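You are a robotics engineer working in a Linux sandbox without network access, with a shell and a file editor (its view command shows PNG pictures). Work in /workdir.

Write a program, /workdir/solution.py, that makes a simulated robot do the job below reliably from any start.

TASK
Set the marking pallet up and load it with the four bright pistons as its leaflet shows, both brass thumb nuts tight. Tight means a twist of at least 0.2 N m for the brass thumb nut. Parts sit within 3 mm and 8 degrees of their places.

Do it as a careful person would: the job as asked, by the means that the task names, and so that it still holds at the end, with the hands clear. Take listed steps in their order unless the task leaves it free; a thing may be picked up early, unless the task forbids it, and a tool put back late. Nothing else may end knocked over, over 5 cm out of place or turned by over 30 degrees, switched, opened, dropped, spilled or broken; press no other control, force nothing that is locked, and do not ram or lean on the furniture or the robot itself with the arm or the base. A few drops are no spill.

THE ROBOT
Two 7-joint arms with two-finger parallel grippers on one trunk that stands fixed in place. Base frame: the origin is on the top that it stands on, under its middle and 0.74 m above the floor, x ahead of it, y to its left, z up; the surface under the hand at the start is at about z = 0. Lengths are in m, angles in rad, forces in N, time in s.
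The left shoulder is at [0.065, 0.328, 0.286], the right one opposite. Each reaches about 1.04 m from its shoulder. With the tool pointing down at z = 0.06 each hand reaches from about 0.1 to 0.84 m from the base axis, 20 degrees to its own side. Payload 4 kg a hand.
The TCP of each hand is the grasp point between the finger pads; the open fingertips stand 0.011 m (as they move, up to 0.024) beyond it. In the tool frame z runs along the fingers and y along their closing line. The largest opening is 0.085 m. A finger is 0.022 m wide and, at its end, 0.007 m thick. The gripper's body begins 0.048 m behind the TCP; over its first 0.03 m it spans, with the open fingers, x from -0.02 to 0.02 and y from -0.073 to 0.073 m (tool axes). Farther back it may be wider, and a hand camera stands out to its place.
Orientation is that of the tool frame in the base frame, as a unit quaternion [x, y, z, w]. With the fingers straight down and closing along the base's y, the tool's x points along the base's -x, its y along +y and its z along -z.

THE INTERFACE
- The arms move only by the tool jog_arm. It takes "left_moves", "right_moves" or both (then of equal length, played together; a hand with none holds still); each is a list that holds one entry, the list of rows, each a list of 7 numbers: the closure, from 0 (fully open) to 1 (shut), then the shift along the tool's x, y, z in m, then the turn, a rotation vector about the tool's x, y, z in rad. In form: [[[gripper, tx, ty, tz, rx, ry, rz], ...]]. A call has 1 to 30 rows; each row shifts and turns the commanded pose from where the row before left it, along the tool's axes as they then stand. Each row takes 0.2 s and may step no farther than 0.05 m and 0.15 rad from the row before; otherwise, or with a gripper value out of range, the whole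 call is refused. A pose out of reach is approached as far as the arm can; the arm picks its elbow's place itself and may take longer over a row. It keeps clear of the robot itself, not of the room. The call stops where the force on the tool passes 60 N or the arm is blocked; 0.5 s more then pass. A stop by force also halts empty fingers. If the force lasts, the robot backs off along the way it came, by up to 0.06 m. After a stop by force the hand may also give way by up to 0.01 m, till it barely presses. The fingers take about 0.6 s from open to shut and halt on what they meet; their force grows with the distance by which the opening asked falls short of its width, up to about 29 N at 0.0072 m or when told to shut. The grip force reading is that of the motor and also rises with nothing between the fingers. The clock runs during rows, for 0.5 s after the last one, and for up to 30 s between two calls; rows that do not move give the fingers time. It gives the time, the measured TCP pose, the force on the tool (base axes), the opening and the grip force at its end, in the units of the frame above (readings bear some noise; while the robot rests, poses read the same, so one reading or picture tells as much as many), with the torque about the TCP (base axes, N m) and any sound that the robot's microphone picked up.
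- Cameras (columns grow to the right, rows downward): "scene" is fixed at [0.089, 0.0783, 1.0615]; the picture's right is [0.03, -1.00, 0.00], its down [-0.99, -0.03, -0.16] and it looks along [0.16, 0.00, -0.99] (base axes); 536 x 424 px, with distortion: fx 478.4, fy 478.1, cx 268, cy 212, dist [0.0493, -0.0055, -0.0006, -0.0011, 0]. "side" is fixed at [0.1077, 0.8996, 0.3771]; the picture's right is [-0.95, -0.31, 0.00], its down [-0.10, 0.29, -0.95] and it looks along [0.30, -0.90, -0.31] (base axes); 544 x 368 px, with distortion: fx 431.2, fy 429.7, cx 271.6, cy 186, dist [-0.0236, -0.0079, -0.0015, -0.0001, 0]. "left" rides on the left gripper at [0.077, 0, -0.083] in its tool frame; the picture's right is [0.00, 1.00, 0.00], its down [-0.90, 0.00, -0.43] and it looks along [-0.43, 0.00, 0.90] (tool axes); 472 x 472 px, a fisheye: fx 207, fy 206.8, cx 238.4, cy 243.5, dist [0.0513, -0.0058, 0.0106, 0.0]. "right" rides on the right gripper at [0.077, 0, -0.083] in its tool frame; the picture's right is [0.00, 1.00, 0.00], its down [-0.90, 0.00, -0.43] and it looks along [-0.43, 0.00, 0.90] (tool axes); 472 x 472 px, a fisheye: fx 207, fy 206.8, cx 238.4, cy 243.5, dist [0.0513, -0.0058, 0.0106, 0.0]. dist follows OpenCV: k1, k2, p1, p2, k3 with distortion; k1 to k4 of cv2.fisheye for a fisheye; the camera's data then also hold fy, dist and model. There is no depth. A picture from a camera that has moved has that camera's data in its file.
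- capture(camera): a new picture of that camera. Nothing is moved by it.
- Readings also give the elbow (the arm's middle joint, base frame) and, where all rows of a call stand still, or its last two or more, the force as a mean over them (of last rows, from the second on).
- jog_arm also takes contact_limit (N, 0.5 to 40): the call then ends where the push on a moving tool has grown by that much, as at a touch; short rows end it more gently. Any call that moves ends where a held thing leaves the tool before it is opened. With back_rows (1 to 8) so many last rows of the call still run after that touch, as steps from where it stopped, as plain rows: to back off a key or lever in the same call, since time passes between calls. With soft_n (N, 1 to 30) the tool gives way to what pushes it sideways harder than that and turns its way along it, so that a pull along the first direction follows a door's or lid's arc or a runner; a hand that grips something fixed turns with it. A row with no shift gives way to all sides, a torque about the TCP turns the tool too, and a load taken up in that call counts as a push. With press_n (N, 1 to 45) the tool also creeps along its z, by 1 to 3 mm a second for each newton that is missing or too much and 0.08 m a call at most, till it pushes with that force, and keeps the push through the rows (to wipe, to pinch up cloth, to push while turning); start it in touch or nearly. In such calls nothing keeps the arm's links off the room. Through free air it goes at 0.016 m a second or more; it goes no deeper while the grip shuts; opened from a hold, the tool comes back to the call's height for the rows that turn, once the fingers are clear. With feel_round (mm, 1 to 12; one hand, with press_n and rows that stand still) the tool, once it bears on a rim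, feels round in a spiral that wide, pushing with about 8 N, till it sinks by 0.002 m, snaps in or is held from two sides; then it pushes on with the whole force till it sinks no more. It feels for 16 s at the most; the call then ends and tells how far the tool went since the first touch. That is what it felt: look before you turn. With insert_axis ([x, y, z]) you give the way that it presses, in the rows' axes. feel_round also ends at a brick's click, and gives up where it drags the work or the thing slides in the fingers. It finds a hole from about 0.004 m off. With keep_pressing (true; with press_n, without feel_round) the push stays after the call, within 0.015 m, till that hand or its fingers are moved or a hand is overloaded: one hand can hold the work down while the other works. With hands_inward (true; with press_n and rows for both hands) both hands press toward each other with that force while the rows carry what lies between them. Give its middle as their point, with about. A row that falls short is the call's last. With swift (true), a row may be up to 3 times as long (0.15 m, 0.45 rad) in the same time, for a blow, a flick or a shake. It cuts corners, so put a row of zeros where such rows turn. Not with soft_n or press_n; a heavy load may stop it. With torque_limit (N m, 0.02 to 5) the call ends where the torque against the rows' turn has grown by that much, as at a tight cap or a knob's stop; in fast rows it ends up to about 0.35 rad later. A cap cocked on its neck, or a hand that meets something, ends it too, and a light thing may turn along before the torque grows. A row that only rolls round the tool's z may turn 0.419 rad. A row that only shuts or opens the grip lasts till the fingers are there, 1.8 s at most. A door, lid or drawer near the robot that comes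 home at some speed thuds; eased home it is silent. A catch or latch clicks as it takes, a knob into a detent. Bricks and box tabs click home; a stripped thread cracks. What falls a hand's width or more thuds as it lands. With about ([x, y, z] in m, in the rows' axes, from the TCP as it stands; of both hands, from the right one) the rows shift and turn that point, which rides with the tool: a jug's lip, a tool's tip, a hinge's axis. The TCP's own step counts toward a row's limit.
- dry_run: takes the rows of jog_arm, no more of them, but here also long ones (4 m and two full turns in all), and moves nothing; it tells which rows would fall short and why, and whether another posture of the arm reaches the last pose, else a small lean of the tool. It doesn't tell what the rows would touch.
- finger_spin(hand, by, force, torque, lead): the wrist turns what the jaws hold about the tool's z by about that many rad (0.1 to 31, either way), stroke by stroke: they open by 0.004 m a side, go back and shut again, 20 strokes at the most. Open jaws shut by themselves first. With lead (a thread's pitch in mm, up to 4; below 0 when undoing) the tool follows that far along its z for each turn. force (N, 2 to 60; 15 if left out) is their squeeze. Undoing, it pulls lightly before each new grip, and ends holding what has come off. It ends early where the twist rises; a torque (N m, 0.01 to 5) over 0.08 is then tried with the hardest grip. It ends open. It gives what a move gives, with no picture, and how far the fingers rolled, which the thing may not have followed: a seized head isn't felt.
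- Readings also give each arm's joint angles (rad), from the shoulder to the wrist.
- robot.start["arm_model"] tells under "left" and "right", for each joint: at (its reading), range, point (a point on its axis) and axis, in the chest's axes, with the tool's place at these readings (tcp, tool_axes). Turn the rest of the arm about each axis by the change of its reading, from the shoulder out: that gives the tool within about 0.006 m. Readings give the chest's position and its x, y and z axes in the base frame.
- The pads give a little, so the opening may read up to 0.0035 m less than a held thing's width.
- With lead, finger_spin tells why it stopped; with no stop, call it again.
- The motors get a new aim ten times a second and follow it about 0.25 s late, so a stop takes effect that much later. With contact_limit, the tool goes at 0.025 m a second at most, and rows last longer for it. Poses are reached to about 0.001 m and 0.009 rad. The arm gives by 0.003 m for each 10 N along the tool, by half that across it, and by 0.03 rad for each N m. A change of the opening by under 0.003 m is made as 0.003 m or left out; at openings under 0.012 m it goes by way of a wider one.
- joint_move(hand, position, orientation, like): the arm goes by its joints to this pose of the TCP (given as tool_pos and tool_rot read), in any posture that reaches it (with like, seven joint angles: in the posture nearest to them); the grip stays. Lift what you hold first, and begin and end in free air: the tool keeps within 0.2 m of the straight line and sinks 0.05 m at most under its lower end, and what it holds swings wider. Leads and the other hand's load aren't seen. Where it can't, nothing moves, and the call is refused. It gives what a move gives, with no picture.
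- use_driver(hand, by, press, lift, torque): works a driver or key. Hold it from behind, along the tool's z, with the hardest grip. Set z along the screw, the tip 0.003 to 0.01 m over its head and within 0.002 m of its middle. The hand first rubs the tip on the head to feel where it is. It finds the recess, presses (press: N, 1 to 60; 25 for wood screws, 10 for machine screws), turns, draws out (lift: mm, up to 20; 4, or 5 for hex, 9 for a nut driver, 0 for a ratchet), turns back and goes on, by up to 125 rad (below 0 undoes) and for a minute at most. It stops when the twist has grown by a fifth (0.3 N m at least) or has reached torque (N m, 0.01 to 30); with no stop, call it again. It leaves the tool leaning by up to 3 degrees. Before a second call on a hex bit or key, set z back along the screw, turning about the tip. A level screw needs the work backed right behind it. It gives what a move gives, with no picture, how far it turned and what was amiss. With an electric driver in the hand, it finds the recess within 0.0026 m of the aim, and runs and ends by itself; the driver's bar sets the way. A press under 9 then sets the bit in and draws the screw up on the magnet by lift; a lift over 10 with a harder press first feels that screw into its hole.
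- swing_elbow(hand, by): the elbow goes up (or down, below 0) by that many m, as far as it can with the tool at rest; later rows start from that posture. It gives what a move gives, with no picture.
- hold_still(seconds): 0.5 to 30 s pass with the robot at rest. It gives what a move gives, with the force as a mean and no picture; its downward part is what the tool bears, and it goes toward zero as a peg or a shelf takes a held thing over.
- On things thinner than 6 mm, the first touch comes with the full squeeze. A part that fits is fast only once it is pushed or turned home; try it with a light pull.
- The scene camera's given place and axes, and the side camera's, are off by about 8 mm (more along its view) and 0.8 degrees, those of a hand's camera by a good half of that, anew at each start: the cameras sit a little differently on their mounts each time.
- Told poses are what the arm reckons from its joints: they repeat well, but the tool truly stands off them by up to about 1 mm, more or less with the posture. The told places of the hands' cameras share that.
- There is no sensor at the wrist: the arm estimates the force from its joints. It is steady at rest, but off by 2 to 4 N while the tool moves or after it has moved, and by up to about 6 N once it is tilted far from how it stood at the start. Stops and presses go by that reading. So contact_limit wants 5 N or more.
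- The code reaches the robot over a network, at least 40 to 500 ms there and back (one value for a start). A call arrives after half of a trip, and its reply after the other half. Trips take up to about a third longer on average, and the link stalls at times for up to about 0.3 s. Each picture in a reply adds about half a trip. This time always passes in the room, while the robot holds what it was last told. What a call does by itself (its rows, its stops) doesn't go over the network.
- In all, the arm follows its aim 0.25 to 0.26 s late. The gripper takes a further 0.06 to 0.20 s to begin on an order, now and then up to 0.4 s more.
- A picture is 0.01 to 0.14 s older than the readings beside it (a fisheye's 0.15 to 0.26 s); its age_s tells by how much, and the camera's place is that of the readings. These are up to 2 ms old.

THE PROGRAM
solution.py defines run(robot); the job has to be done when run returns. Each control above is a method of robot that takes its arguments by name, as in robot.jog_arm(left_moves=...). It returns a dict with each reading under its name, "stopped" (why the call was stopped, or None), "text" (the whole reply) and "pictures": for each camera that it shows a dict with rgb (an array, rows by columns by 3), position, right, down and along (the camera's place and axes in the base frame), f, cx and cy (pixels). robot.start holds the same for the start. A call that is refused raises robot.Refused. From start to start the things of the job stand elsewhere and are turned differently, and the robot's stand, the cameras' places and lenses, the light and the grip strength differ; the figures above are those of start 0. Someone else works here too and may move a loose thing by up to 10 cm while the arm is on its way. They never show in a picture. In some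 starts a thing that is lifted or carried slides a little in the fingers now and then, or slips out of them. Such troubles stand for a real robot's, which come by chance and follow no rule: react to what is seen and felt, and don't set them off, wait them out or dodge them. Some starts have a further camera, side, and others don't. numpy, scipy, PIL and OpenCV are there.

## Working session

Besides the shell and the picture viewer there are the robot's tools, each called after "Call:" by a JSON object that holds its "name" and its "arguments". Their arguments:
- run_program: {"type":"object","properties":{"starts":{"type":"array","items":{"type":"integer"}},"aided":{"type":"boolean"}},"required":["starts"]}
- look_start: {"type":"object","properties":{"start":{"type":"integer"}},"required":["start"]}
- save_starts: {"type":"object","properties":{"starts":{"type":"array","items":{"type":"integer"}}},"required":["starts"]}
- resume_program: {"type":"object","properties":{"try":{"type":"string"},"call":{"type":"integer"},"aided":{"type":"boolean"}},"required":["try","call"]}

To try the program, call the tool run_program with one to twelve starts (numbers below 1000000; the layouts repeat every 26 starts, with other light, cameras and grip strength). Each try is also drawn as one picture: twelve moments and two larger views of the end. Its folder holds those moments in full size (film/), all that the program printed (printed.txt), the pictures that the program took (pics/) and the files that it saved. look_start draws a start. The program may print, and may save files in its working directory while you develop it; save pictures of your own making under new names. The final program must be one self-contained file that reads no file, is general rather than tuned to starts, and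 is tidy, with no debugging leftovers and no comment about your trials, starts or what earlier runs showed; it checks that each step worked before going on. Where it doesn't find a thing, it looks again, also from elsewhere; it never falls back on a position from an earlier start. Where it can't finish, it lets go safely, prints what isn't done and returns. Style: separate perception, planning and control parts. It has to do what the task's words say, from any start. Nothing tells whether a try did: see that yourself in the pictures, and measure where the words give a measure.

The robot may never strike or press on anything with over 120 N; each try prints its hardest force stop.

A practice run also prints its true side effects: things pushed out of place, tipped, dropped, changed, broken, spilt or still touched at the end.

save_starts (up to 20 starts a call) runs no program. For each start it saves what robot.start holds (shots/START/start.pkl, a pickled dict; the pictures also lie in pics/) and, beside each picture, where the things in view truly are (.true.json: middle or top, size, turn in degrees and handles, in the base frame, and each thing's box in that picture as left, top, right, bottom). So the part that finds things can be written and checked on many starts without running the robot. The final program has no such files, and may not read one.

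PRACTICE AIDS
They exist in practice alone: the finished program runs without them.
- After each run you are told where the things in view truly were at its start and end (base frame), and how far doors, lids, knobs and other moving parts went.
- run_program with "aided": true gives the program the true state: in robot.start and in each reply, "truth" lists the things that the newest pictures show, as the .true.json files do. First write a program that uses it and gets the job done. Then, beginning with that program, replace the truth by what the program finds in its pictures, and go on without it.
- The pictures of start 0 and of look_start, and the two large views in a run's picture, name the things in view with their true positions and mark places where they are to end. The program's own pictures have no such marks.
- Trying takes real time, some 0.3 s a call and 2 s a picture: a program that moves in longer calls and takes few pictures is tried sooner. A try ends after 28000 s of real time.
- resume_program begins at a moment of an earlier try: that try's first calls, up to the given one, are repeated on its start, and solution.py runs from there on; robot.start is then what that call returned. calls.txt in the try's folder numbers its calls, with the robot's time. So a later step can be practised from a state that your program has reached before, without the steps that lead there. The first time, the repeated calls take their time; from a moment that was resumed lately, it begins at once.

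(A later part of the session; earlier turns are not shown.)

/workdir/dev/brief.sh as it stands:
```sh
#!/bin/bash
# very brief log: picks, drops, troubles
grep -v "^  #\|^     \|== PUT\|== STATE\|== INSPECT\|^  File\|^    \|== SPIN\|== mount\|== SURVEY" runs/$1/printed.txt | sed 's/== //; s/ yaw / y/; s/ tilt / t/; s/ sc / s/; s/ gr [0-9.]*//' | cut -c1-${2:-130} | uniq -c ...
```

Call:
{"name": "run_program", "arguments": {"starts": [158,162,169,170,175,181]}}

```text
start 158: the program ran to its end; ended at 1373 s after 521 calls; force stops 0; side effects: none; picture: runs/038_start158/film.png
truly, at the start (base frame, m): marking pallet middle [0.293, 0.508, 0.045], turned -179.0 degrees; blue spigot middle [0.205, 0.798, 0.027], turned 0.0 degrees; index pin middle [0.016, 0.715, 0.016], turned 45.0 degrees; wide bright piston middle [0.034, 0.44, 0.023], turned -83.0 degrees; red spigot middle [0.111, 0.661, 0.018], turned 113.0 degrees; index pin middle [0.132, 0.75, 0.016], turned 149.0 degrees; narrow bright piston middle [0.059, 0.211, 0.02], turned 57.0 degrees; red spigot middle [0.382, 0.879, 0.018], turned 98.0 degrees; index pin middle [0.452, 0.472, 0.016], turned 26.0 degrees; narrow bright piston middle [0.215, 0.33, 0.02], turned -124.0 degrees; blue spigot middle [0.275, 0.701, 0.027], turned 0.0 degrees; index pin middle [0.183, 0.897, 0.016], turned 124.0 degrees; wide bright piston middle [0.255, 0.205, 0.023], turned 60.0 degrees; spacer sleeve middle [0.388, 0.82, 0.046], turned -90.0 degrees; spacer sleeve middle [0.388, 0.772, 0.046], turned -90.0 degrees; mask plate middle [0.403, 0.259, 0.013], turned -88.0 degrees
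truly, at the end (base frame, m): marking pallet middle [0.294, 0.508, 0.045], turned -179.0 degrees; blue spigot middle [0.254, 0.456, 0.025], turned 2.0 degrees; index pin middle [0.255, 0.426, 0.024], turned 105.0 degrees; wide bright piston middle [0.334, 0.548, 0.047], turned -1.0 degrees; red spigot middle [0.253, 0.562, 0.029], turned -179.0 degrees; index pin middle [0.252, 0.59, 0.024], turned 120.0 degrees; narrow bright piston middle [0.334, 0.468, 0.051], turned 178.0 degrees; red spigot middle [0.334, 0.454, 0.029], turned 1.0 degrees; index pin middle [0.333, 0.59, 0.024], turned 26.0 degrees; narrow bright piston middle [0.253, 0.548, 0.051], turned 4.0 degrees; blue spigot middle [0.333, 0.56, 0.025], turned -180.0 degrees; index pin middle [0.335, 0.427, 0.024], turned 95.0 degrees; wide bright piston middle [0.254, 0.468, 0.047], turned 180.0 degrees; spacer sleeve middle [0.206, 0.507, 0.044], turned 60.0 degrees; spacer sleeve middle [0.382, 0.508, 0.044], turned -119.0 degrees; mask plate middle [0.293, 0.508, 0.083], turned 0.0 degrees
l jog_a  [204.6 507.9 154.3] e[-0.1  0.1  0. ] F[ 0.6 -1.3  0.1] op 44.5 t 1172 
  #500 l jog_a {'contact_limit': 9} [204.5 507.9 111.1] e[-0.2  0.1 -0.2] F[ 0.  -0.1 -0.5] op 44.5 t 1174 
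  #501 l finge {'by': 15.0, 'force': 15, 'torque': 0.32000000000000006, 'lead': 1.25} [205.6 507.1 108.9] e F[ 0.3 -0.2 -0.1] op 42.0 t 1236 fingers rolled: 14.992 | strokes: 6
  #502 l jog_a  [205.6 507.1 108.9] e[0. 0. 0.] F[ 0.4 -0.4 -0.1] op 44.9 t 1237 
  #503 l jog_a {'contact_limit': 9} [205.1 508.6 108. ] e[ 0.4  0.8 -0.3] F[0.3 0.2 0.9] op 44.9 t 1238 
  #504 l finge {'by': 15.0, 'force': 15, 'torque': 0.32000000000000006, 'lead': 1.25} [205.8 507.1 106. ] e F[ 1.2 -0.6  0. ] op 42.4 t 1302 fingers rolled: 14.992 | strokes: 6
  #505 l jog_a  [205.7 507.  106. ] e[-0.1 -0.1  0. ] F[ 1.2 -0.6  0. ] op 45.2 t 1304 
  #506 l jog_a {'contact_limit': 9} [203.9 507.5 105. ] e[-0.8 -0.3 -0.3] F[0.2 0.4 2.2] op 45.2 t 1304 
  #507 l finge {'by': 15.0, 'force': 15, 'torque': 0.32000000000000006, 'lead': 1.25} [205.5 507.2 103.8] e F[ 1.3 -0.5 -0.7] op 39.3 t 1347 fingers rolled: 7.837 | strokes: 5 | stopped: the twist at the wrist rose to the torque asked for
  #508 l jog_a  [205.5 507.2 103.8] e[0. 0. 0.] F[ 1.2 -0.3 -0.4] op 26.0 t 1348 
  #509 l jog_a  [205.5 507.2 103.9] e[0.  0.  0.1] F[ 0.5 -1.6  0.1] op 26.8 t 1349 
  #510 l jog_a  [205.5 507.2 103.8] e[0. 0. 0.] F[-0.1 -1.4 -0.1] op 36.0 t 1350 
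== TWIST 0.320
  #511 l jog_a  [205.5 507.2 103.8] e[0. 0. 0.] F[-0.1 -1.4 -0.1] op 44.9 t 1351 
  #512 l jog_a  [205.8 506.6 154.1] e[ 0.3 -0.6  0.3] F[-0.3  1.3  0.2] op 44.9 t 1353 
  #513 capture
     seated thumb nut (205.0 507.6 74.0) yaw -179.6 tilt 0.0 sc 0.77 gr 0.91 S vs release d [-0.3  0.2  0.5] r [-0. -0.  0.] vs goal d [-0.3  0.2  0.5] r [-0. -0.  0.]
== INSPECT
  #514 l joint  [270.7 511.  152.9] e F[ 1.1 -1.3  0.7] op 44.9 t 1356 
  #515 l joint  [390.4 586.  154.9] e F[ 0.8 -1.7 -0.4] op 44.9 t 1359 
  #516 l jog_a  [390.3 586.  154.8] e[-0.   0.5  0.5] F[ 0.9 -1.7 -0.4] op 84.8 t 1360 
  #517 capture
  #518 l joint  [194.3 585.4 154.4] e F[ 1.3  0.3 -0.5] op 84.8 t 1363 
  #519 l jog_a  [194.8 585.6 154.2] e[-0.3  0.1 -0.1] F[ 1.3  0.  -0.5] op 84.8 t 1363 
  #520 capture
     pallet sup 0.82 n 478 d [-0.4 -0.4  0.3] r [-0.1  0.1  0.1]
     pallet sup 0.89 n 473 d [ 0.3 -0.1 -0.1] r [-0.  -0.1  0. ]
  #521 l joint  [308.3 622.9 496.9] e F[ 0.1 -0.4  0.4] op 84.8 t 1373 
The pallet is set up and loaded; both nuts are tight.
real 1105 s cpu 125 s calls 521

start 162: the program ran to its end; ended at 1643 s after 567 calls; force stops 0; side effects: none; picture: runs/038_start162/film.png
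truly, at the start (base frame, m): marking pallet middle [0.245, 0.46, 0.045], turned -90.0 degrees; blue spigot middle [0.024, 0.533, 0.017], turned 35.0 degrees; index pin middle [0.085, 0.72, 0.016], turned -38.0 degrees; wide bright piston middle [0.161, 0.271, 0.023], turned 52.0 degrees; red spigot middle [0.086, 0.641, 0.023], turned 117.0 degrees; index pin middle [0.408, 0.455, 0.016], turned 66.0 degrees; narrow bright piston middle [0.029, 0.239, 0.02], turned 62.0 degrees; red spigot middle [-0.009, 0.767, 0.018], turned -104.0 degrees; index pin middle [0.231, 0.828, 0.016], turned -117.0 degrees; narrow bright piston middle [0.043, 0.43, 0.02], turned 118.0 degrees; blue spigot middle [0.547, 0.778, 0.017], turned -80.0 degrees; index pin middle [0.439, 0.756, 0.016], turned -1.0 degrees; wide bright piston middle [0.153, 0.151, 0.023], turned 30.0 degrees; spacer sleeve middle [0.338, 0.77, 0.046], turned -90.0 degrees; spacer sleeve middle [0.338, 0.722, 0.046], turned -90.0 degrees; mask plate middle [0.357, 0.222, 0.013], turned -90.0 degrees
truly, at the end (base frame, m): marking pallet middle [0.245, 0.46, 0.045], turned -90.0 degrees; blue spigot middle [0.297, 0.42, 0.025], turned 90.0 degrees; index pin middle [0.327, 0.419, 0.024], turned -58.0 degrees; wide bright piston middle [0.205, 0.5, 0.047], turned 91.0 degrees; index pin middle [0.327, 0.499, 0.024], turned 81.0 degrees; narrow bright piston middle [0.285, 0.5, 0.051], turned 92.0 degrees; red spigot middle [0.299, 0.499, 0.029], turned 90.0 degrees; index pin middle [0.163, 0.42, 0.024], turned -12.0 degrees; narrow bright piston middle [0.205, 0.42, 0.051], turned 88.0 degrees; blue spigot middle [0.193, 0.5, 0.025], turned -91.0 degrees; index pin middle [0.163, 0.5, 0.024], turned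 -136.0 degrees; wide bright piston middle [0.285, 0.42, 0.047], turned 89.0 degrees; spacer sleeve middle [0.245, 0.371, 0.044], turned 59.0 degrees; spacer sleeve middle [0.245, 0.548, 0.044], turned -121.0 degrees; mask plate middle [0.245, 0.459, 0.083], turned -90.0 degrees; lot tag middle [0.161, 0.374, 0.038], turned -90.0 degrees
jog_a {'contact_limit': 9} [247.4 371.8 105.9] e[ 0.2 -0.2 -0.3] F[-2.7 -1.2  0.1] op 44.0 t 1520 
  #546 l finge {'by': 5.0, 'force': 15, 'torque': 0.32000000000000006, 'lead': 1.25} [246.1 371.6 106.9] e F[-3.2 -0.4 -0.6] op 39.2 t 1551 fingers rolled: 4.992 | strokes: 4
  #547 l jog_a  [246.1 371.6 106.8] e[ 0.   0.  -0.1] F[-3.2 -0.5 -0.5] op 44.3 t 1552 
  #548 l jog_a {'contact_limit': 9} [247.7 371.7 105.2] e[ 0.5 -0.3 -0. ] F[-3.4 -0.1 -0.8] op 44.3 t 1553 
  #549 l finge {'by': 5.0, 'force': 15, 'torque': 0.32000000000000006, 'lead': 1.25} [246.4 371.2 105.2] e F[-3.  -0.7  0.1] op 40.0 t 1574 fingers rolled: 4.992 | strokes: 3
  #550 l jog_a  [246.4 371.2 105.1] e[ 0.   0.  -0.1] F[-2.9 -0.6  0.1] op 44.0 t 1575 
  #551 l jog_a {'contact_limit': 9} [246.5 371.4 105.2] e[-0.7 -0.6 -0. ] F[-2.2 -1.  -0.2] op 44.0 t 1576 
  #552 l finge {'by': 5.0, 'force': 15, 'torque': 0.32000000000000006, 'lead': 1.25} [246.  371.5 106. ] e F[-2.2 -0.3 -1. ] op 39.2 t 1603 fingers rolled: 3.159 | strokes: 3 | stopped: the twist at the wrist rose to the torque asked for
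  #553 l jog_a  [246.  371.5 106. ] e[0. 0. 0.] F[-2.3 -0.6 -1. ] op 25.9 t 1605 
  #554 l jog_a  [246.  371.6 106. ] e[0.  0.1 0. ] F[-2.3 -0.1 -0.6] op 26.5 t 1606 
  #555 l jog_a  [246.  371.6 106. ] e[0.  0.1 0. ] F[-2.1 -0.5 -1.3] op 35.6 t 1607 
== TWIST 0.590
  #556 l jog_a  [246.  371.5 105.9] e[ 0.   0.  -0.1] F[-2.1 -0.5 -1.4] op 44.3 t 1608 
  #557 l jog_a  [245.7 371.7 156.8] e[-0.3  0.2  0.8] F[-1.7  0.4 -2.5] op 44.3 t 1610 
  #558 capture
     seated thumb nut (245.1 371.7 73.5) yaw -89.9 tilt 0.1 sc 0.77 gr 0.92 S vs release d [ 0.3 -0.7 -0. ] r [ 0.1 -0.   0. ] vs goal d [ 0.3 -0.7 -0. ] r [ 0.1 -0.   0. ]
== INSPECT
  #559 l joint  [200.3 360.7 141.8] e F[-2.5 -0.7 -0.8] op 44.3 t 1617 
  #560 l joint  [237.2 346.7 159. ] e F[-2.7  0.3 -0.4] op 44.3 t 1623 
  #561 l joint  [295.  345.9 154.1] e F[-3.3 -0.1 -0.5] op 44.3 t 1628 
  #562 l jog_a  [294.9 346.  154.2] e[ 0.1  0.3 -0.1] F[-3.2 -0.2 -0.5] op 85.3 t 1629 
  #563 capture
  #564 l joint  [323.  558.  153.6] e F[-2.9 -0.6 -1.1] op 85.3 t 1632 
  #565 l jog_a  [323.2 557.5 153.8] e[ 0.5 -0.1 -0.5] F[-2.9 -0.6 -1.1] op 85.3 t 1633 
  #566 capture
     pallet sup 0.89 n 442 d [0.4 0.1 0.7] r [ 0.2 -0.1 -0.2]
     pallet sup 0.87 n 476 d [-0.1 -0.6 -0. ] r [ 0.1  0.1 -0.1]
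  #567 l joint  [307.7 623.2 497.4] e F[-2.8  0.3 -0.5] op 85.3 t 1642 
The pallet is set up and loaded; both nuts are tight.
real 1285 s cpu 174 s calls 567

start 169: the program ran to its end; ended at 1507 s after 552 calls; force stops 0; side effects: none; picture: runs/038_start169/film.png
truly, at the start (base frame, m): marking pallet middle [0.286, 0.613, 0.045], turned -96.0 degrees; blue spigot middle [0.228, 0.972, 0.021], turned 35.0 degrees; index pin middle [0.056, 0.878, 0.016], turned 62.0 degrees; wide bright piston middle [0.08, 0.521, 0.023], turned 84.0 degrees; red spigot middle [0.205, 0.799, 0.031], turned 0.0 degrees; index pin middle [0.062, 0.603, 0.016], turned -53.0 degrees; narrow bright piston middle [0.061, 0.425, 0.02], turned -132.0 degrees; red spigot middle [0.112, 0.826, 0.018], turned -18.0 degrees; index pin middle [0.446, 0.583, 0.016], turned 8.0 degrees; narrow bright piston middle [0.264, 0.441, 0.02], turned -98.0 degrees; blue spigot middle [0.275, 0.801, 0.027], turned 0.0 degrees; index pin middle [0.142, 0.56, 0.016], turned 27.0 degrees; wide bright piston middle [0.224, 0.302, 0.023], turned -162.0 degrees; spacer sleeve middle [0.388, 0.92, 0.046], turned -90.0 degrees; spacer sleeve middle [0.388, 0.872, 0.046], turned -90.0 degrees; mask plate middle [0.407, 0.372, 0.013], turned -90.0 degrees
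truly, at the end (base frame, m): marking pallet middle [0.286, 0.613, 0.045], turned -96.0 degrees; blue spigot middle [0.334, 0.567, 0.025], turned 83.0 degrees; index pin middle [0.209, 0.662, 0.024], turned 26.0 degrees; wide bright piston middle [0.25, 0.657, 0.047], turned 82.0 degrees; red spigot middle [0.344, 0.647, 0.029], turned 84.0 degrees; index pin middle [0.2, 0.582, 0.024], turned -120.0 degrees; narrow bright piston middle [0.331, 0.648, 0.051], turned -96.0 degrees; index pin middle [0.372, 0.644, 0.024], turned 18.0 degrees; narrow bright piston middle [0.241, 0.577, 0.051], turned -96.0 degrees; blue spigot middle [0.238, 0.658, 0.025], turned -97.0 degrees; index pin middle [0.363, 0.564, 0.024], turned -11.0 degrees; wide bright piston middle [0.321, 0.568, 0.047], turned 81.0 degrees; spacer sleeve middle [0.295, 0.7, 0.044], turned 128.0 degrees; spacer sleeve middle [0.276, 0.526, 0.044], turned 116.0 degrees; mask plate middle [0.286, 0.613, 0.083], turned -96.0 degrees; lot tag middle [0.193, 0.537, 0.038], turned 85.0 degrees
nt  [275.6 526.  154. ] e F[-0.6 -0.4  0.3] op 35.2 t 1281 
  #531 l jog_a  [275.6 526.  154.1] e[ 0.2  0.2 -0.2] F[-0.5 -0.4  0.3] op 44.5 t 1282 
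  #532 l jog_a {'contact_limit': 9} [275.6 525.7 110.6] e[ 0.2 -0.1 -0.7] F[0.  0.  1.9] op 44.5 t 1285 
  #533 l finge {'by': 15.0, 'force': 15, 'torque': 0.32000000000000006, 'lead': 1.25} [276.7 525.9 107.5] e F[-0.3 -2.1 -0.7] op 39.3 t 1349 fingers rolled: 14.992 | strokes: 6
  #534 l jog_a  [276.7 525.9 107.5] e[0. 0. 0.] F[-0.3 -2.4 -0.6] op 44.5 t 1350 
  #535 l jog_a {'contact_limit': 9} [275.8 525.1 108.4] e[ 0.4 -0.7  0.1] F[-0.5 -2.4 -0.5] op 44.5 t 1351 
  #536 l finge {'by': 15.0, 'force': 15, 'torque': 0.32000000000000006, 'lead': 1.25} [276.  525.7 105.3] e F[ 0.6 -1.9  1.9] op 39.3 t 1412 fingers rolled: 13.614 | strokes: 5
  #537 l jog_a  [276.  525.7 105.3] e[0. 0. 0.] F[ 0.5 -1.9  2. ] op 44.5 t 1413 
  #538 l jog_a {'contact_limit': 9} [274.6 525.6 105.3] e[-0.8 -0.2  0. ] F[ 1.  -1.9  1.5] op 44.5 t 1414 
  #539 l finge {'by': 15.0, 'force': 15, 'torque': 0.32000000000000006, 'lead': 1.25} [275.6 526.3 102.9] e F[-0.7 -0.6  0. ] op 39.5 t 1476 fingers rolled: 9.425 | strokes: 6 | stopped: the twist at the wrist rose to the torque asked for
  #540 l jog_a  [275.6 526.3 102.9] e[0. 0. 0.] F[-0.8 -1.1  0.1] op 26.0 t 1477 
  #541 l jog_a  [275.6 526.4 102.9] e[0.  0.1 0. ] F[ 0.1 -0.9 -0.3] op 26.7 t 1478 
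  #542 l jog_a  [275.6 526.4 102.9] e[0.  0.1 0. ] F[ 0.1 -0.4 -0.3] op 35.2 t 1479 
== TWIST 0.290
  #543 l jog_a  [275.6 526.4 102.8] e[ 0.   0.1 -0.1] F[ 0.1 -0.5 -0.3] op 44.0 t 1480 
  #544 l jog_a  [275.6 525.4 153.2] e[ 0.  -0.9  0.3] F[ 0.4 -0.3 -0.6] op 44.0 t 1482 
  #545 capture
     seated thumb nut (275.8 525.4 73.7) yaw -96.2 tilt 0.2 sc 0.83 gr 0.85 S vs release d [0.3 0.5 0.2] r [-0.1  0.1 -0. ] vs goal d [0.3 0.5 0.2] r [-0.1  0.1 -0. ]
== INSPECT
  #546 l joint  [361.6 515.6 154.2] e F[-0.4 -2.5  0.7] op 44.0 t 1494 
  #547 l jog_a  [361.6 515.6 154.2] e[-0.2 -0.  -0.1] F[-0.4 -2.4  0.7] op 85.3 t 1495 
  #548 capture
  #549 l joint  [384.5 688.1 154.2] e F[-0.2 -0.5  1.4] op 85.3 t 1498 
  #550 l jog_a  [384.5 688.1 154. ] e[ 0.   0.5 -0.3] F[ 0.1 -0.6  1.8] op 85.3 t 1499 
  #551 capture
     pallet sup 0.88 n 443 d [ 0.4 -0.1  0.8] r [-0.1 -0.1 -0.1]
     pallet sup 0.81 n 436 d [-0.2  0.1  0.3] r [-0.1  0.  -0. ]
  #552 l joint  [307.5 623.3 498.1] e F[ 1.2 -1.2  0.7] op 85.3 t 1506 
The pallet is set up and loaded; both nuts are tight.
real 1202 s cpu 146 s calls 552

start 170: the program ran to its end; ended at 1597 s after 519 calls; force stops 0; side effects: none; picture: runs/038_start170/film.png
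truly, at the start (base frame, m): marking pallet middle [0.343, 0.569, 0.045], turned -94.0 degrees; blue spigot middle [0.059, 0.804, 0.017], turned -59.0 degrees; index pin middle [0.492, 0.934, 0.016], turned -78.0 degrees; wide bright piston middle [0.26, 0.327, 0.023], turned -55.0 degrees; red spigot middle [0.614, 0.843, 0.018], turned 70.0 degrees; index pin middle [0.255, 0.859, 0.019], turned -151.0 degrees; narrow bright piston middle [0.173, 0.469, 0.02], turned -86.0 degrees; red spigot middle [0.111, 0.556, 0.018], turned 14.0 degrees; index pin middle [0.176, 0.9, 0.016], turned 30.0 degrees; narrow bright piston middle [0.157, 0.327, 0.02], turned -136.0 degrees; blue spigot middle [0.325, 0.751, 0.027], turned 0.0 degrees; index pin middle [0.187, 0.683, 0.016], turned 60.0 degrees; wide bright piston middle [0.296, 0.208, 0.023], turned 88.0 degrees; spacer sleeve middle [0.438, 0.87, 0.046], turned -90.0 degrees; spacer sleeve middle [0.438, 0.822, 0.046], turned -90.0 degrees; mask plate middle [0.44, 0.305, 0.013], turned -87.0 degrees
truly, at the end (base frame, m): marking pallet middle [0.343, 0.568, 0.045], turned -94.0 degrees; blue spigot middle [0.294, 0.612, 0.025], turned -94.0 degrees; index pin middle [0.422, 0.523, 0.024], turned 22.0 degrees; wide bright piston middle [0.306, 0.611, 0.047], turned -94.0 degrees; red spigot middle [0.286, 0.532, 0.029], turned -94.0 degrees; index pin middle [0.258, 0.534, 0.024], turned 175.0 degrees; narrow bright piston middle [0.385, 0.605, 0.051], turned 88.0 degrees; index pin middle [0.427, 0.603, 0.024], turned -1.0 degrees; narrow bright piston middle [0.3, 0.532, 0.051], turned -94.0 degrees; blue spigot middle [0.392, 0.525, 0.025], turned 86.0 degrees; index pin middle [0.265, 0.614, 0.024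], turned 26.0 degrees; wide bright piston middle [0.38, 0.526, 0.047], turned -96.0 degrees; spacer sleeve middle [0.35, 0.657, 0.044], turned -95.0 degrees; spacer sleeve middle [0.337, 0.48, 0.044], turned 131.0 degrees; mask plate middle [0.343, 0.568, 0.083], turned -94.0 degrees; lot tag middle [0.253, 0.488, 0.038], turned 85.0 degrees
7 154.5] e F[ 1.2  1.4 -1.3] op 35.2 t 1366 
  #498 l jog_a  [337.4 480.8 154.2] e[ 0.   0.1 -0.1] F[ 1.2  1.4 -1.2] op 44.0 t 1368 
  #499 l jog_a {'contact_limit': 9} [337.2 481.3 110.7] e[-0.2  0.6 -0.6] F[ 0.8  2.  -1.5] op 44.0 t 1371 
  #500 l finge {'by': 15.0, 'force': 15, 'torque': 0.32000000000000006, 'lead': 1.25} [336.1 480.5 107.8] e F[ 0.6  1.5 -0.4] op 39.2 t 1434 fingers rolled: 14.992 | strokes: 6
  #501 l jog_a  [336.1 480.4 107.7] e[ 0.  -0.1 -0.1] F[ 0.7  1.6 -0.4] op 44.0 t 1435 
  #502 l jog_a {'contact_limit': 9} [337.3 481.  108.9] e[-0.1  0.3  0.6] F[ 1.3  0.9 -1.8] op 44.0 t 1436 
  #503 l finge {'by': 15.0, 'force': 15, 'torque': 0.32000000000000006, 'lead': 1.25} [336.6 480.8 106.1] e F[ 1.2  1.9 -2.1] op 39.2 t 1496 fingers rolled: 13.614 | strokes: 5
  #504 l jog_a  [336.6 480.8 106.1] e[0. 0. 0.] F[ 1.4  1.8 -2.2] op 44.0 t 1498 
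  #505 l jog_a {'contact_limit': 9} [337.  480.4 105. ] e[-0.4 -0.3 -0.3] F[ 0.2  1.  -1.3] op 44.0 t 1499 
  #506 l finge {'by': 15.0, 'force': 15, 'torque': 0.32000000000000006, 'lead': 1.25} [336.7 480.6 103.3] e F[ 0.7  0.3 -0.9] op 39.2 t 1561 fingers rolled: 9.442 | strokes: 6 | stopped: the twist at the wrist rose to the torque asked for
  #507 l jog_a  [336.7 480.6 103.3] e[0. 0. 0.] F[ 1.   0.6 -0.8] op 26.0 t 1562 
  #508 l jog_a  [336.5 480.7 103.3] e[-0.2  0.1  0. ] F[ 2.1  1.  -0.9] op 26.0 t 1563 
  #509 l jog_a  [336.5 480.7 103.3] e[-0.2  0.1  0. ] F[ 1.8  1.5 -1.2] op 35.2 t 1565 
== TWIST 0.440
  #510 l jog_a  [336.5 480.7 103.2] e[-0.2  0.1 -0.1] F[ 1.5  1.5 -1.2] op 44.0 t 1566 
  #511 l jog_a  [336.3 480.8 153.3] e[-0.4  0.2  0. ] F[ 0.5  1.2 -3.1] op 44.0 t 1568 
  #512 capture
     seated thumb nut (337.5 479.8 73.3) yaw -94.1 tilt 0.0 sc 0.83 gr 0.86 S vs release d [ 0.9  0.2 -0.2] r [-0.  0. -0.] vs goal d [ 0.9  0.2 -0.2] r [-0.  0.  0.]
== INSPECT
  #513 l joint  [420.7 470.5 154.8] e F[ 1.   1.1 -3.1] op 44.0 t 1581 
  #514 l jog_a  [420.6 470.5 154.6] e[-0.  -0.4  0.3] F[ 0.9  1.1 -3.4] op 85.1 t 1583 
  #515 capture
  #516 l joint  [419.8 666.6 154.5] e F[ 0.3  0.9 -2.5] op 85.1 t 1586 
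  #517 l jog_a  [420.1 666.1 154.9] e[-0.5 -0.   0.6] F[ 0.6  1.3 -2.4] op 85.1 t 1587 
  #518 capture
     pallet sup 0.89 n 446 d [ 0.3 -0.3  0.3] r [-0.   0.1 -0.1]
     pallet sup 0.89 n 452 d [ 0.3  0.1 -0.3] r [ 0.2  0.  -0. ]
  #519 l joint  [307.8 623.1 497.3] e F[ 0.9  1.4 -1.1] op 85.1 t 1597 
The pallet is set up and loaded; both nuts are tight.
real 1170 s cpu 122 s calls 519

start 175: the program ran to its end; ended at 1836 s after 593 calls; force stops 0; side effects: none; picture: runs/038_start175/film.png
truly, at the start (base frame, m): marking pallet middle [0.345, 0.36, 0.045], turned -90.0 degrees; blue spigot middle [0.104, 0.664, 0.017], turned 44.0 degrees; index pin middle [0.198, 0.587, 0.007], turned -87.0 degrees; wide bright piston middle [0.182, 0.334, 0.023], turned 152.0 degrees; red spigot middle [0.197, 0.501, 0.018], turned -170.0 degrees; index pin middle [0.385, 0.72, 0.016], turned -171.0 degrees; narrow bright piston middle [0.103, 0.157, 0.02], turned 13.0 degrees; red spigot middle [0.325, 0.646, 0.031], turned 0.0 degrees; index pin middle [0.181, 0.398, 0.016], turned -27.0 degrees; narrow bright piston middle [0.158, 0.25, 0.02], turned -89.0 degrees; blue spigot middle [0.325, 0.551, 0.027], turned 0.0 degrees; index pin middle [0.626, 0.609, 0.016], turned -139.0 degrees; wide bright piston middle [0.258, 0.19, 0.023], turned -161.0 degrees; spacer sleeve middle [0.438, 0.67, 0.046], turned -90.0 degrees; spacer sleeve middle [0.438, 0.622, 0.046], turned -90.0 degrees; mask plate middle [0.448, 0.115, 0.013], turned -87.0 degrees
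truly, at the end (base frame, m): marking pallet middle [0.345, 0.36, 0.045], turned -90.0 degrees; blue spigot middle [0.293, 0.4, 0.025], turned -90.0 degrees; index pin middle [0.263, 0.32, 0.024], turned -10.0 degrees; wide bright piston middle [0.305, 0.399, 0.047], turned 90.0 degrees; red spigot middle [0.29, 0.32, 0.029], turned -90.0 degrees; index pin middle [0.426, 0.4, 0.024], turned 99.0 degrees; narrow bright piston middle [0.305, 0.32, 0.051], turned -90.0 degrees; red spigot middle [0.399, 0.4, 0.029], turned 90.0 degrees; index pin middle [0.427, 0.32, 0.024], turned -26.0 degrees; narrow bright piston middle [0.384, 0.401, 0.051], turned -88.0 degrees; blue spigot middle [0.397, 0.32, 0.025], turned 91.0 degrees; index pin middle [0.263, 0.4, 0.024], turned 132.0 degrees; wide bright piston middle [0.385, 0.319, 0.047], turned -86.0 degrees; spacer sleeve middle [0.345, 0.448, 0.044], turned -106.0 degrees; spacer sleeve middle [0.344, 0.272, 0.044], turned -152.0 degrees; mask plate middle [0.345, 0.36, 0.083], turned -90.0 degrees
t 1676 fingers rolled: 14.992 | strokes: 6
  #571 l jog_a  [344.4 272.5 109.1] e[-0.1  0.   0. ] F[-0.5  1.8 -1.6] op 44.5 t 1678 
  #572 l jog_a {'contact_limit': 9} [344.  271.1 108. ] e[-0.2 -0.7 -0.3] F[-1.3  1.  -2.2] op 44.5 t 1679 
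  #573 l finge {'by': 15.0, 'force': 15, 'torque': 0.32000000000000006, 'lead': 1.25} [345.  272.3 105.3] e F[-0.5  0.9 -2. ] op 41.2 t 1741 fingers rolled: 14.992 | strokes: 6
  #574 l jog_a  [345.  272.2 105.2] e[ 0.  -0.1 -0.1] F[-0.3  0.9 -2. ] op 43.9 t 1743 
  #575 l jog_a {'contact_limit': 9} [344.1 271.7 105.3] e[-0.1 -0.1  0. ] F[-0.4  0.9 -2.5] op 43.9 t 1744 
  #576 l finge {'by': 15.0, 'force': 15, 'torque': 0.32000000000000006, 'lead': 1.25} [344.4 271.9 104.1] e F[-0.7  1.  -1.2] op 39.3 t 1787 fingers rolled: 7.61 | strokes: 5 | stopped: the twist at the wrist rose to the torque asked for
  #577 l jog_a  [344.1 272.1 104.4] e[-0.3  0.2  0.3] F[-1.4  0.4 -2.1] op 39.3 t 1790 
  #578 l jog_a  [344.7 271.9 103.3] e[ 0.3  0.  -0.8] F[ 0.7 -0.6 -1.1] op 26.8 t 1791 
  #579 l jog_a  [344.6 271.9 103.6] e[ 0.2  0.  -0.5] F[-1.8 -0.6 -1.4] op 26.0 t 1792 
  #580 l jog_a  [344.6 271.9 103.5] e[ 0.2  0.  -0.6] F[-1.5 -0.5 -1.8] op 35.2 t 1794 
== TWIST 0.040
  #581 l jog_a  [344.6 271.9 103.6] e[ 0.2  0.  -0.5] F[-1.5 -0.1 -1.8] op 26.0 t 1795 
  #582 l jog_a  [344.9 272.  103.6] e[ 0.5  0.1 -0.5] F[-1.4  0.6 -1. ] op 26.0 t 1796 
  #583 l jog_a  [344.8 271.9 103.5] e[ 0.4  0.  -0.6] F[-1.1  0.5 -1.2] op 35.2 t 1798 
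== TWIST 0.580
  #584 l jog_a  [344.8 271.9 103.4] e[ 0.4  0.  -0.7] F[-1.2  0.6 -1.2] op 44.5 t 1799 
  #585 l jog_a  [344.6 272.3 154.8] e[0.2 0.4 0.7] F[-1.2  0.9 -2.2] op 44.5 t 1801 
  #586 capture
     seated thumb nut (343.5 271.9 73.5) yaw -89.9 tilt 0.0 sc 0.84 gr 0.88 S vs release d [-0.1 -0.6  0. ] r [-0.  0.  0.] vs goal d [-0.1 -0.6  0. ] r [-0.  0.  0.]
== INSPECT
  #587 l joint  [421.  261.8 154.8] e F[-1.9 -0.1 -0.8] op 44.5 t 1805 
  #588 l jog_a  [421.1 262.  154.7] e[ 0.1 -0.2  0.4] F[-1.  -0.1 -1. ] op 85.2 t 1807 
  #589 capture
  #590 l joint  [420.4 457.5 154.1] e F[-1.  -0.3 -1.6] op 85.2 t 1824 
  #591 l jog_a  [420.4 457.5 154.1] e[-0.6  0.1 -0.2] F[-1.  -0.2 -1.6] op 85.2 t 1825 
  #592 capture
     pallet sup 0.92 n 505 d [ 0.2 -0.2  0.1] r [-0.   0.1 -0.1]
     pallet sup 0.87 n 470 d [ 0.2 -0.   0. ] r [-0.1  0.1 -0. ]
  #593 l joint  [308.1 623.7 497. ] e F[-0.4  0.4 -1.9] op 85.2 t 1836 
The pallet is set up and loaded; both nuts are tight.
real 1310 s cpu 158 s calls 593

start 181: the program ran to its end; ended at 1891 s after 723 calls; force stops 0; side effects: none; picture: runs/038_start181/film.png
truly, at the start (base frame, m): marking pallet middle [0.345, 0.313, 0.045], turned 177.0 degrees; blue spigot middle [0.077, 0.58, 0.017], turned 136.0 degrees; index pin middle [0.433, 0.776, 0.016], turned 64.0 degrees; wide bright piston middle [0.151, 0.2, 0.023], turned -68.0 degrees; red spigot middle [0.066, 0.689, 0.018], turned -55.0 degrees; index pin middle [0.539, 0.767, 0.016], turned 161.0 degrees; narrow bright piston middle [0.177, 0.366, 0.02], turned -82.0 degrees; red spigot middle [0.509, 0.686, 0.018], turned -88.0 degrees; index pin middle [0.384, 0.496, 0.016], turned 151.0 degrees; narrow bright piston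 middle [0.039, 0.136, 0.02], turned -47.0 degrees; blue spigot middle [0.227, 0.483, 0.017], turned 105.0 degrees; index pin middle [0.306, 0.766, 0.007], turned -180.0 degrees; wide bright piston middle [0.239, 0.141, 0.023], turned 31.0 degrees; spacer sleeve middle [0.388, 0.72, 0.046], turned -90.0 degrees; spacer sleeve middle [0.388, 0.672, 0.046], turned -90.0 degrees; mask plate middle [0.415, 0.087, 0.013], turned 167.0 degrees
truly, at the end (base frame, m): marking pallet middle [0.345, 0.313, 0.045], turned 177.0 degrees; blue spigot middle [0.388, 0.363, 0.025], turned 177.0 degrees; index pin middle [0.39, 0.393, 0.024], turned 61.0 degrees; wide bright piston middle [0.302, 0.274, 0.047], turned 178.0 degrees; red spigot middle [0.382, 0.256, 0.029], turned -1.0 degrees; index pin middle [0.381, 0.229, 0.024], turned 125.0 degrees; narrow bright piston middle [0.341, 0.326, 0.04], turned -56.0 degrees; red spigot middle [0.308, 0.37, 0.029], turned 178.0 degrees; index pin middle [0.301, 0.233, 0.024], turned 134.0 degrees; narrow bright piston middle [0.382, 0.271, 0.051], turned 3.0 degrees; blue spigot middle [0.302, 0.263, 0.025], turned -3.0 degrees; index pin middle [0.309, 0.397, 0.024], turned 77.0 degrees; wide bright piston middle [0.388, 0.351, 0.047], turned -2.0 degrees; spacer sleeve middle [0.388, 0.72, 0.046], turned -90.0 degrees; spacer sleeve middle [0.388, 0.672, 0.046], turned -90.0 degrees; mask plate middle [0.415, 0.087, 0.013], turned 167.0 degrees
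51.1 161. ] e F[ 1.5 -0.1  0.7] op 84.8 t 1790 
  #688 l jog_a  [206.3 451.2 160.9] e[-0.  -0.2  0.2] F[ 1.5 -0.1  0.7] op 84.8 t 1791 
  #689 capture
  #690 l joint  [371.4 578.9 180.9] e F[-1.  -0.4  1.3] op 84.8 t 1800 
  #691 l joint  [525.6 670.4 186.3] e F[-1.5  0.6  1.8] op 84.8 t 1805 
  #692 l jog_a  [525.6 670.4 186.5] e[-0.   0.3 -0.5] F[-1.5  0.7  1.8] op 84.8 t 1806 
  #693 capture
  #694 l joint  [331.1 579.1 131.5] e F[0.6 0.9 1. ] op 84.8 t 1811 
  #695 l joint  [129.  430.2 123.3] e F[0.8 1.9 0.9] op 84.8 t 1817 
  #696 l jog_a  [129.  430.3 123.2] e[ 0.3  0.2 -0.2] F[0.8 1.9 0.9] op 84.8 t 1817 
  #697 capture
     - narrow piston (-90.1 378.3 41.5) yaw -73.3 tilt 171.2 sc 0.55 gr 1.96 L bore 0.0
  #698 l joint  [112.5 740.4 160.8] e F[ 2.  -0.8  0.5] op 84.8 t 1821 
  #699 l jog_a  [112.7 740.  161. ] e[-0.1  0.   0.3] F[ 2.  -0.7  0.6] op 84.8 t 1822 
  #700 capture
  #701 l joint  [446.5 374.9 165.3] e F[-0.9  2.7  0.4] op 84.8 t 1831 
  #702 l joint  [188.6 -16.8 186.9] e F[1.6 0.8 0.8] op 84.8 t 1838 
  #703 l jog_a  [188.8 -16.7 186.8] e[ 0.3 -0.  -0.2] F[1.6 0.8 0.8] op 84.8 t 1839 
  #704 capture
  #705 l joint  [399.8  46.9 186.5] e F[-1.4  0.8  1.1] op 84.8 t 1846 
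  #706 l jog_a  [399.7  46.9 186.5] e[-0.3 -0.1 -0.5] F[-1.4  0.8  1.2] op 84.8 t 1846 
  #707 capture
     - narrow piston (368.8 -22.1 21.7) yaw -3.6 tilt 90.0 sc 0.52 gr 1.60 S bore 0.0
  #708 l joint  [143.6  80.  160.6] e F[1.7 0.4 1.4] op 84.8 t 1852 
  #709 l jog_a  [143.6  79.9 160.5] e[ 0.8 -0.1 -0.2] F[1.6 0.4 1.4] op 84.8 t 1853 
  #710 capture
  #711 l joint  [398.7 324.7 171.2] e F[ 0.7 -1.7  1. ] op 84.8 t 1860 
  #712 l joint  [224.3 715.4 186.6] e F[0.7 0.8 1.8] op 84.8 t 1866 
  #713 l jog_a  [224.5 715.3 186.7] e[ 0.1 -0.3 -0.3] F[0.7 0.8 1.9] op 84.8 t 1866 
  #714 capture
  #715 l joint  [424.8 321.2 171.1] e F[0.7 1.5 1.1] op 84.8 t 1873 
  #716 l joint  [166.4  31.1 160.9] e F[2.5 1.4 2.3] op 84.8 t 1879 
  #717 l jog_a  [166.5  31.2 160.8] e[ 0.2 -0.2  0.1] F[2.6 1.4 2.4] op 84.8 t 1880 
  #718 capture
  #719 l joint  [ 92.1 -50.5 160.9] e F[0.2 1.5 1.2] op 84.8 t 1882 
  #720 l jog_a  [ 92.4 -50.3 160.9] e[-0.4 -0.3  0.2] F[0.5 1.9 1.2] op 84.8 t 1883 
  #721 capture
found no narrow piston
  #722 l joint  [462.5 199.7 321.8] e F[-0.2  0.2  1.4] op 84.8 t 1887 
  #723 l joint  [307.4 623.6 497.3] e F[0.7 0.2 0.7] op 84.8 t 1891 
Not done: 1 x narrow piston, 1 x key, 2 x spacer sleeve, 1 x mask plate, 2 x thumb nut
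real 982 s cpu 196 s calls 723
```

```bash
cd /workdir; bash dev/brief.sh 038_start181 150 | tail -22; grep -n "PICK narrow" runs/038_start181/printed.txt; n=$(grep -n "PICK narrow" runs/038_start181/printed.txt | tail -1 | cut -d: -f1); sed -n "$n,$((n+62))p" runs/038_start181/printed.txt | cut -c1-170
```

```text
PICK blue spigot (214.0 480.6 10.0) y104.3 t0.0 s0.94 S left cost 1.6 pitch 15 grip 0 goal 2.9s
PICK blue spigot (67.5 571.3 10.0) y136.2 t0.0 s0.95 S left cost 1.6 pitch 8 grip 0 goal 1.1s
PICK red spigot (78.9 698.5 10.9) y-54.9 t11.8 s0.97 L left cost 1.2 pitch 0 grip 0 goal 2.4s
PICK red spigot (524.4 686.6 12.4) y-87.7 t14.1 s0.89 L left cost 1.7 pitch 8 grip 0 goal 0.9s
PICK index pin (305.1 765.0 7.5) y-178.0 t91.1 s1.04 L left cost 6.5 pitch 60 grip 0 goal 1.4s
PICK index pin (432.9 775.7 16.0) y1.0 t0.0 s1.05 S left cost 0.8 pitch 0 grip 0 goal 1.4s
PICK index pin (537.9 767.3 16.0) y-0.7 t0.0 s1.05 S left cost 1.0 pitch 0 grip 0 goal 2.2s
PICK index pin (383.6 496.4 16.0) y0.7 t0.0 s1.01 S left cost 1.0 pitch 8 grip 0 goal 1.6s
PICK wide piston (238.1 140.8 -0.0) y34.2 t0.0 s1.11 S bore 2.5 left cost 0.4 pitch 8 grip 0 goal 1.3s
PICK wide piston (149.9 199.7 -0.0) y-66.0 t0.0 s0.99 S bore 1.3 left cost 2.6 pitch 30 grip 0 goal 8.1s
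PICK narrow piston (176.2 366.2 -0.0) y-83.9 t0.0 s1.13 S bore 3.4 left cost 2.1 pitch 30 grip 0 goal 2.9s
the narrow piston slipped out of the fingers
PICK narrow piston (37.8 136.0 0.0) y-47.0 t0.0 s0.95 S bore 7.4 left cost 1.4 pitch 15 grip 0 goal 3.5s
found no way for the arm to the narrow piston
PICK narrow piston (37.8 136.0 0.0) y-47.0 t0.0 s0.95 S bore 7.4 left cost 1.7 pitch 15 grip 0 goal 4.5s
PICK narrow piston (213.2 -18.0 0.0) y14.0 t0.0 s0.52 S bore -0.4 left cost 1.0 pitch 15 grip 0 goal 1.3s
the narrow piston is not where it was seen
      4 found no narrow piston
Not done: 1 x narrow piston, 1 x key, 2 x spacer sleeve, 1 x mask plate, 2 x thumb nut
real 982 s cpu 196 s calls 723
443:== PICK narrow piston (176.2 366.2 -0.0) yaw -83.9 tilt 0.0 sc 1.13 gr 0.96 S bore 3.4 left cost 2.1 pitch 30 grip 0 goal 2.9s
529:== PICK narrow piston (37.8 136.0 0.0) yaw -47.0 tilt 0.0 sc 0.95 gr 1.18 S bore 7.4 left cost 1.4 pitch 15 grip 0 goal 3.5s
602:== PICK narrow piston (37.8 136.0 0.0) yaw -47.0 tilt 0.0 sc 0.95 gr 1.18 S bore 7.4 left cost 1.7 pitch 15 grip 0 goal 4.5s
715:== PICK narrow piston (213.2 -18.0 0.0) yaw 14.0 tilt 0.0 sc 0.52 gr 0.96 S bore -0.4 left cost 1.0 pitch 15 grip 0 goal 1.3s
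== PICK narrow piston (213.2 -18.0 0.0) yaw 14.0 tilt 0.0 sc 0.52 gr 0.96 S bore -0.4 left cost 1.0 pitch 15 grip 0 goal 1.3s
  #503 l joint  [ 158.8 -113.4  166.6] e F[-0.3  0.2 -0.9] op 84.8 t 1223 
  #504 l joint  [218.5 -38.6 111.1] e F[-1.1 -0.4  0.9] op 84.8 t 1229 
  #505 l jog_a  [218.5 -38.5 111.1] e[ 0.   0.6 -0.2] F[-1.2 -0.4  0.9] op 70.0 t 1230 
  #506 capture
     - narrow piston (213.2 -18.0 0.0) yaw 14.0 tilt 0.0 sc 0.52 gr 0.96 S bore -0.4
     focus narrow piston (213.2 -18.0 0.0) yaw 14.0 tilt 0.0 sc 0.52 gr 0.96 S bore -0.4 d [0. 0. 0.] r [0. 0. 0.]
the narrow piston is not where it was seen
== STATE 506 narrow piston
  #507 l joint  [280.1 -56.6 203.5] e F[-0.8  0.6  0.6] op 70.0 t 1239 
  #508 l jog_a  [280.  -56.7 203.3] e[ 0.1 -0.2  0.3] F[-0.8  0.6  0.6] op 84.8 t 1240 
  #509 capture
  #510 l joint  [146.7  81.2 186.9] e F[ 0.6 -1.4  1.2] op 84.8 t 1243 
  #511 l jog_a  [146.6  81.4 186.8] e[-0.1 -0.1 -0.2] F[ 0.6 -1.4  1.2] op 84.8 t 1244 
  #512 capture
  #513 l joint  [363.7  48.  187.1] e F[-1.7  0.2  0. ] op 84.8 t 1253 
  #514 l jog_a  [363.6  48.1 187.1] e[ 0.3 -0.4  0.1] F[-1.6  0.3  0. ] op 84.8 t 1254 
  #515 capture
  #516 l joint  [164.5   0.1 187.1] e F[ 0.6 -1.3  0.8] op 84.8 t 1261 
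  #517 l jog_a  [164.4   0.3 187. ] e[0.  0.4 0. ] F[ 0.3 -0.6  0.1] op 84.8 t 1262 
  #518 capture
  #519 l joint  [311.7 243.7 187. ] e F[-0.3 -1.7  0.3] op 84.8 t 1271 
  #520 l jog_a  [311.7 243.6 187. ] e[0.2 0.3 0. ] F[-0.2 -1.8  0.3] op 84.8 t 1272 
  #521 capture
  #522 l joint  [144.3 187.9 238.7] e F[-0.5  0.1  0.1] op 84.8 t 1286 
  #523 l jog_a  [144.3 187.9 238.7] e[-0.2 -0.2 -0.2] F[-0.5  0.1  0.1] op 84.8 t 1286 
  #524 capture
  #525 l joint  [112.5 -60.4 160.2] e F[-0.3  2.   1.9] op 84.8 t 1290 
  #526 l jog_a  [112.8 -60.  160.5] e[ 0.  -0.  -0.2] F[-0.3  2.1  1.9] op 84.8 t 1291 
  #527 capture
  #528 l joint  [317.  263.5 161.8] e F[-0.2 -1.3  0.1] op 84.8 t 1299 
  #529 l joint  [126.5 461.2 160.8] e F[1.  0.  1.1] op 84.8 t 1307 
  #530 l jog_a  [126.6 461.2 160.8] e[ 0.3 -0.2  0.1] F[ 1.  -0.1  1.1] op 84.8 t 1308 
  #531 capture
     - narrow piston (-139.6 367.2 21.7) yaw 93.6 tilt 90.0 sc 0.51 gr 1.93 S bore 0.0
  #532 l joint  [509.3 287.4 257.2] e F[-0.4  2.   1. ] op 84.8 t 1317 
  #533 l joint  [545.8  94.5 186.6] e F[0.5 1.  1.5] op 84.8 t 1320 
  #534 l jog_a  [545.9  94.8 186.6] e[ 0.3  0.4 -0.4] F[0.4 1.  1.5] op 84.8 t 1320 
  #535 capture
  #536 l joint  [113.1  60.4 160.6] e F[ 0.8 -1.6  0.1] op 84.8 t 1328 
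  #537 l jog_a  [113.2  60.3 160.6] e[ 0.4  0.3 -0.1] F[ 0.8 -1.5  0.1] op 84.8 t 1329 
  #538 capture
  #539 l joint  [314.3 179.3 170.7] e F[-1.  -0.5  1.2] op 84.8 t 1336 
  #540 l joint  [370.4 422.6 186.4] e F[-1.   0.   1.8] op 84.8 t 1341 
  #541 l jog_a  [370.3 422.8 186.8] e[ 0.3 -0.2 -0.2] F[-0.9  0.   1.8] op 84.8 t 1342 
  #542 capture
  #543 l joint  [236.7 341.2 160.3] e F[0.2 1.4 0.7] op 84.8 t 1356 
  #544 l jog_a  [236.8 341.3 160.4] e[ 0.5 -0.1 -0.3] F[0.2 1.4 0.7] op 84.8 t 1356 
  #545 capture
  #546 l joint  [218.6 573.1 186.7] e F[-0.2  0.2  0. ] op 84.8 t 1370 
  #547 l jog_a  [218.7 573.1 186.8] e[ 0.2 -0.2 -0.2] F[-0.2  0.2  0. ] op 84.8 t 1370 
  #548 capture
  #549 l joint  [463.7 631.2 186.6] e F[-2.3  0.4  0.9] op 84.8 t 1375 
  #550 l jog_a  [463.5 631.3 187. ] e[ 0.2 -0.2  0. ] F[-2.3  0.4  1. ] op 84.8 t 1376 
  #551 capture
  #552 l joint  [316.8 562.6 170.8] e F[0.2 0.8 0.9] op 84.8 t 1381 
  #553 l joint  [181.  466.2 160.4] e F[1.2 1.3 0.3] op 84.8 t 1386 
  #554 l jog_a  [181.2 466.3 160.4] e[-0.2 -0.  -0.3] F[1.3 1.4 0.2] op 84.8 t 1386 
  #555 capture
  #556 l joint  [102.9 730.  160.7] e F[1.  0.4 1.5] op 84.8 t 1401 
  #557 l jog_a  [102.9 730.  160.7] e[0.1 0.  0. ] F[0.9 0.4 1.4] op 84.8 t 1402 
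  #558 capture
  #559 l joint  [207.2 731.9 187.2] e F[-1.6  0.9  0.5] op 84.8 t 1406 
```

```bash
cd /workdir; for s in 158 162 169 170 175; do echo "=== $s"; bash dev/brief.sh 038_start$s 160 | grep -v "^PICK\|^TWIST"; done; cat dev/views.py; cat dev/why.py
```

```text
=== 158
The pallet is set up and loaded; both nuts are tight.
real 1105 s cpu 125 s calls 521
=== 162
the wide piston slipped out of the fingers
the key is not where it was seen
the key is not where it was seen
The pallet is set up and loaded; both nuts are tight.
real 1285 s cpu 174 s calls 567
=== 169
the wide piston slipped out of the fingers
The pallet is set up and loaded; both nuts are tight.
real 1202 s cpu 146 s calls 552
=== 170
the blue spigot slipped out of the fingers
The pallet is set up and loaded; both nuts are tight.
real 1170 s cpu 122 s calls 519
=== 175
the index pin is not where it was seen
the index pin is not where it was seen
the narrow piston slipped out of the fingers
the thumb nut slipped out of the fingers
The pallet is set up and loaded; both nuts are tight.
real 1310 s cpu 158 s calls 593
"""views_of(run) -> {call: View} with the calibrated mounts and robot blockers, without replaying"""
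exec(open('/workdir/dev/replay.py').read())
import re
def views_of(run,src=True):
    d='/workdir/runs/'+run; log=load_log(d)
    if 'View' not in globals(): load_code(d,src)
    sts=sorted(glob.glob(d+'/state_*.pkl'),key=lambda f:int(f.split('_')[-1][:-4])); st=pickle.load(open(sts[-1],'rb'))
    off=int(re.search(r'#(\d+)',open(d+'/printed.txt').read()).group(1))-1
    class R: start={**st['start'],**log[0][2]}
    rig=Rig(R); out={}
    for n,(name,kw,r) in enumerate(log):
        if isinstance(r,str) or n==0: continue
        if name!='capture':
            for a in rig.arms: a.read(r)
            continue
        (cam,p),=decode(r)['pictures'].items()
        if cam not in st['arms'] or st['arms'][cam]['mount'] is None: continue
        v=rig.view(p); v.frame=v.told@st['arms'][cam]['mount']; v.trust=1; a=[a for a in rig.arms if a.side==cam][0]; v.tool=a.tool; v.opening=a.opening; out[n+off]=v
    return out
def scene_at(run,n):
    num=lambda f:int(f.split('_')[-1][:-4]); f=[f for f in sorted(glob.glob('/workdir/runs/%s/state_*.pkl'%run),key=num) if num(f)<=n][-1]; st=pickle.load(open(f,'rb')); sc=Scene()
    vars(sc).update(st['scene']); sc.clutter=Solid(**st['clutter'])
    for k,F,steady,score,grain,g,*_ in st['parts']: sc.parts.append(Part(STEPS[k],F,STEADY if steady else LEANING,score,0,grain,STEPS[k].goals[g[0]] if g else None))
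    return sc
"""state_fake(run, n) -> sc, scout, h from a saved state, for offline planning"""
import sys; ARGV=sys.argv[1:]; sys.argv=sys.argv[:1]
exec(open('/workdir/dev/cover.py').read())
def state_fake(name,n):
    f=[f for f in sorted(glob.glob('/workdir/runs/%s/state_*.pkl'%name),key=lambda f:int(f.split('_')[-1][:-4])) if int(f.split('_')[-1][:-4])<=n][-1]; st=pickle.load(open(f,'rb')); sc=Scene()
    vars(sc).update(st['scene']); sc.clutter=Solid(**st['clutter']); vars(sc.ground).update(st['ground']); sc.ground.filled=sc.ground.filled.astype(int)
    for k,F,steady,score,grain,g,*_ in st['parts']: sc.parts.append(Part(STEPS[k],F,STEADY if steady else LEANING,score,0,grain,STEPS[k].goals[g[0]] if g else None))
    scout=Scout.__new__(Scout); R=R0(0); R.start={**R.start,**st['start']}; scout.rig=Rig(R); scout.scene=sc; scout.look_at=lambda *a,**k:None
    for a in scout.rig.arms:
        vars(a).update(st['arms'][a.side]); a.posture=a.rest
        if a.side==st['arm']: scout.arm=a
    return sc,scout,Handler(scout)
def explain(sc,scout,h,p):
    G=reachable_grasps(p); k=p.kind; out={}
    for arm in scout.rig.arms:
      pl=scout.planner(arm,p)
      for gs in G:
        for g in gs:
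            spins,skews,_=approaches(p,g.grip); tools=p.frame@skews@spins@g.tool; ok=tilt_of(tools)>LEVELLEST
            room=pl.space.hand_room(tools,hand_balls(g.grip.width+PLAY,0))
            c,_=pl.stations(g.grip.width,tools,tools@pose(-HOVER*Z),shifted(tools,.03*Z))
            key=(arm.side[0],k.grips.index(g.grip)); old=out.get(key,(-1,np.inf)); out[key]=(max(old[0],room[ok].max(initial=-1)),min(old[1],c.min()))
    print('  ',' '.join('%s%d:room %.1f cost %.1f |'%(*k,v[0]*1e3,v[1]) for k,v in out.items()))
    print('   spots',[(s*1e3).round()[:2] for s in spare_spots(sc,p,[a.chain for a in scout.rig.arms],scout.rig.stand)],'targets',len(h.place_targets(p)))
```

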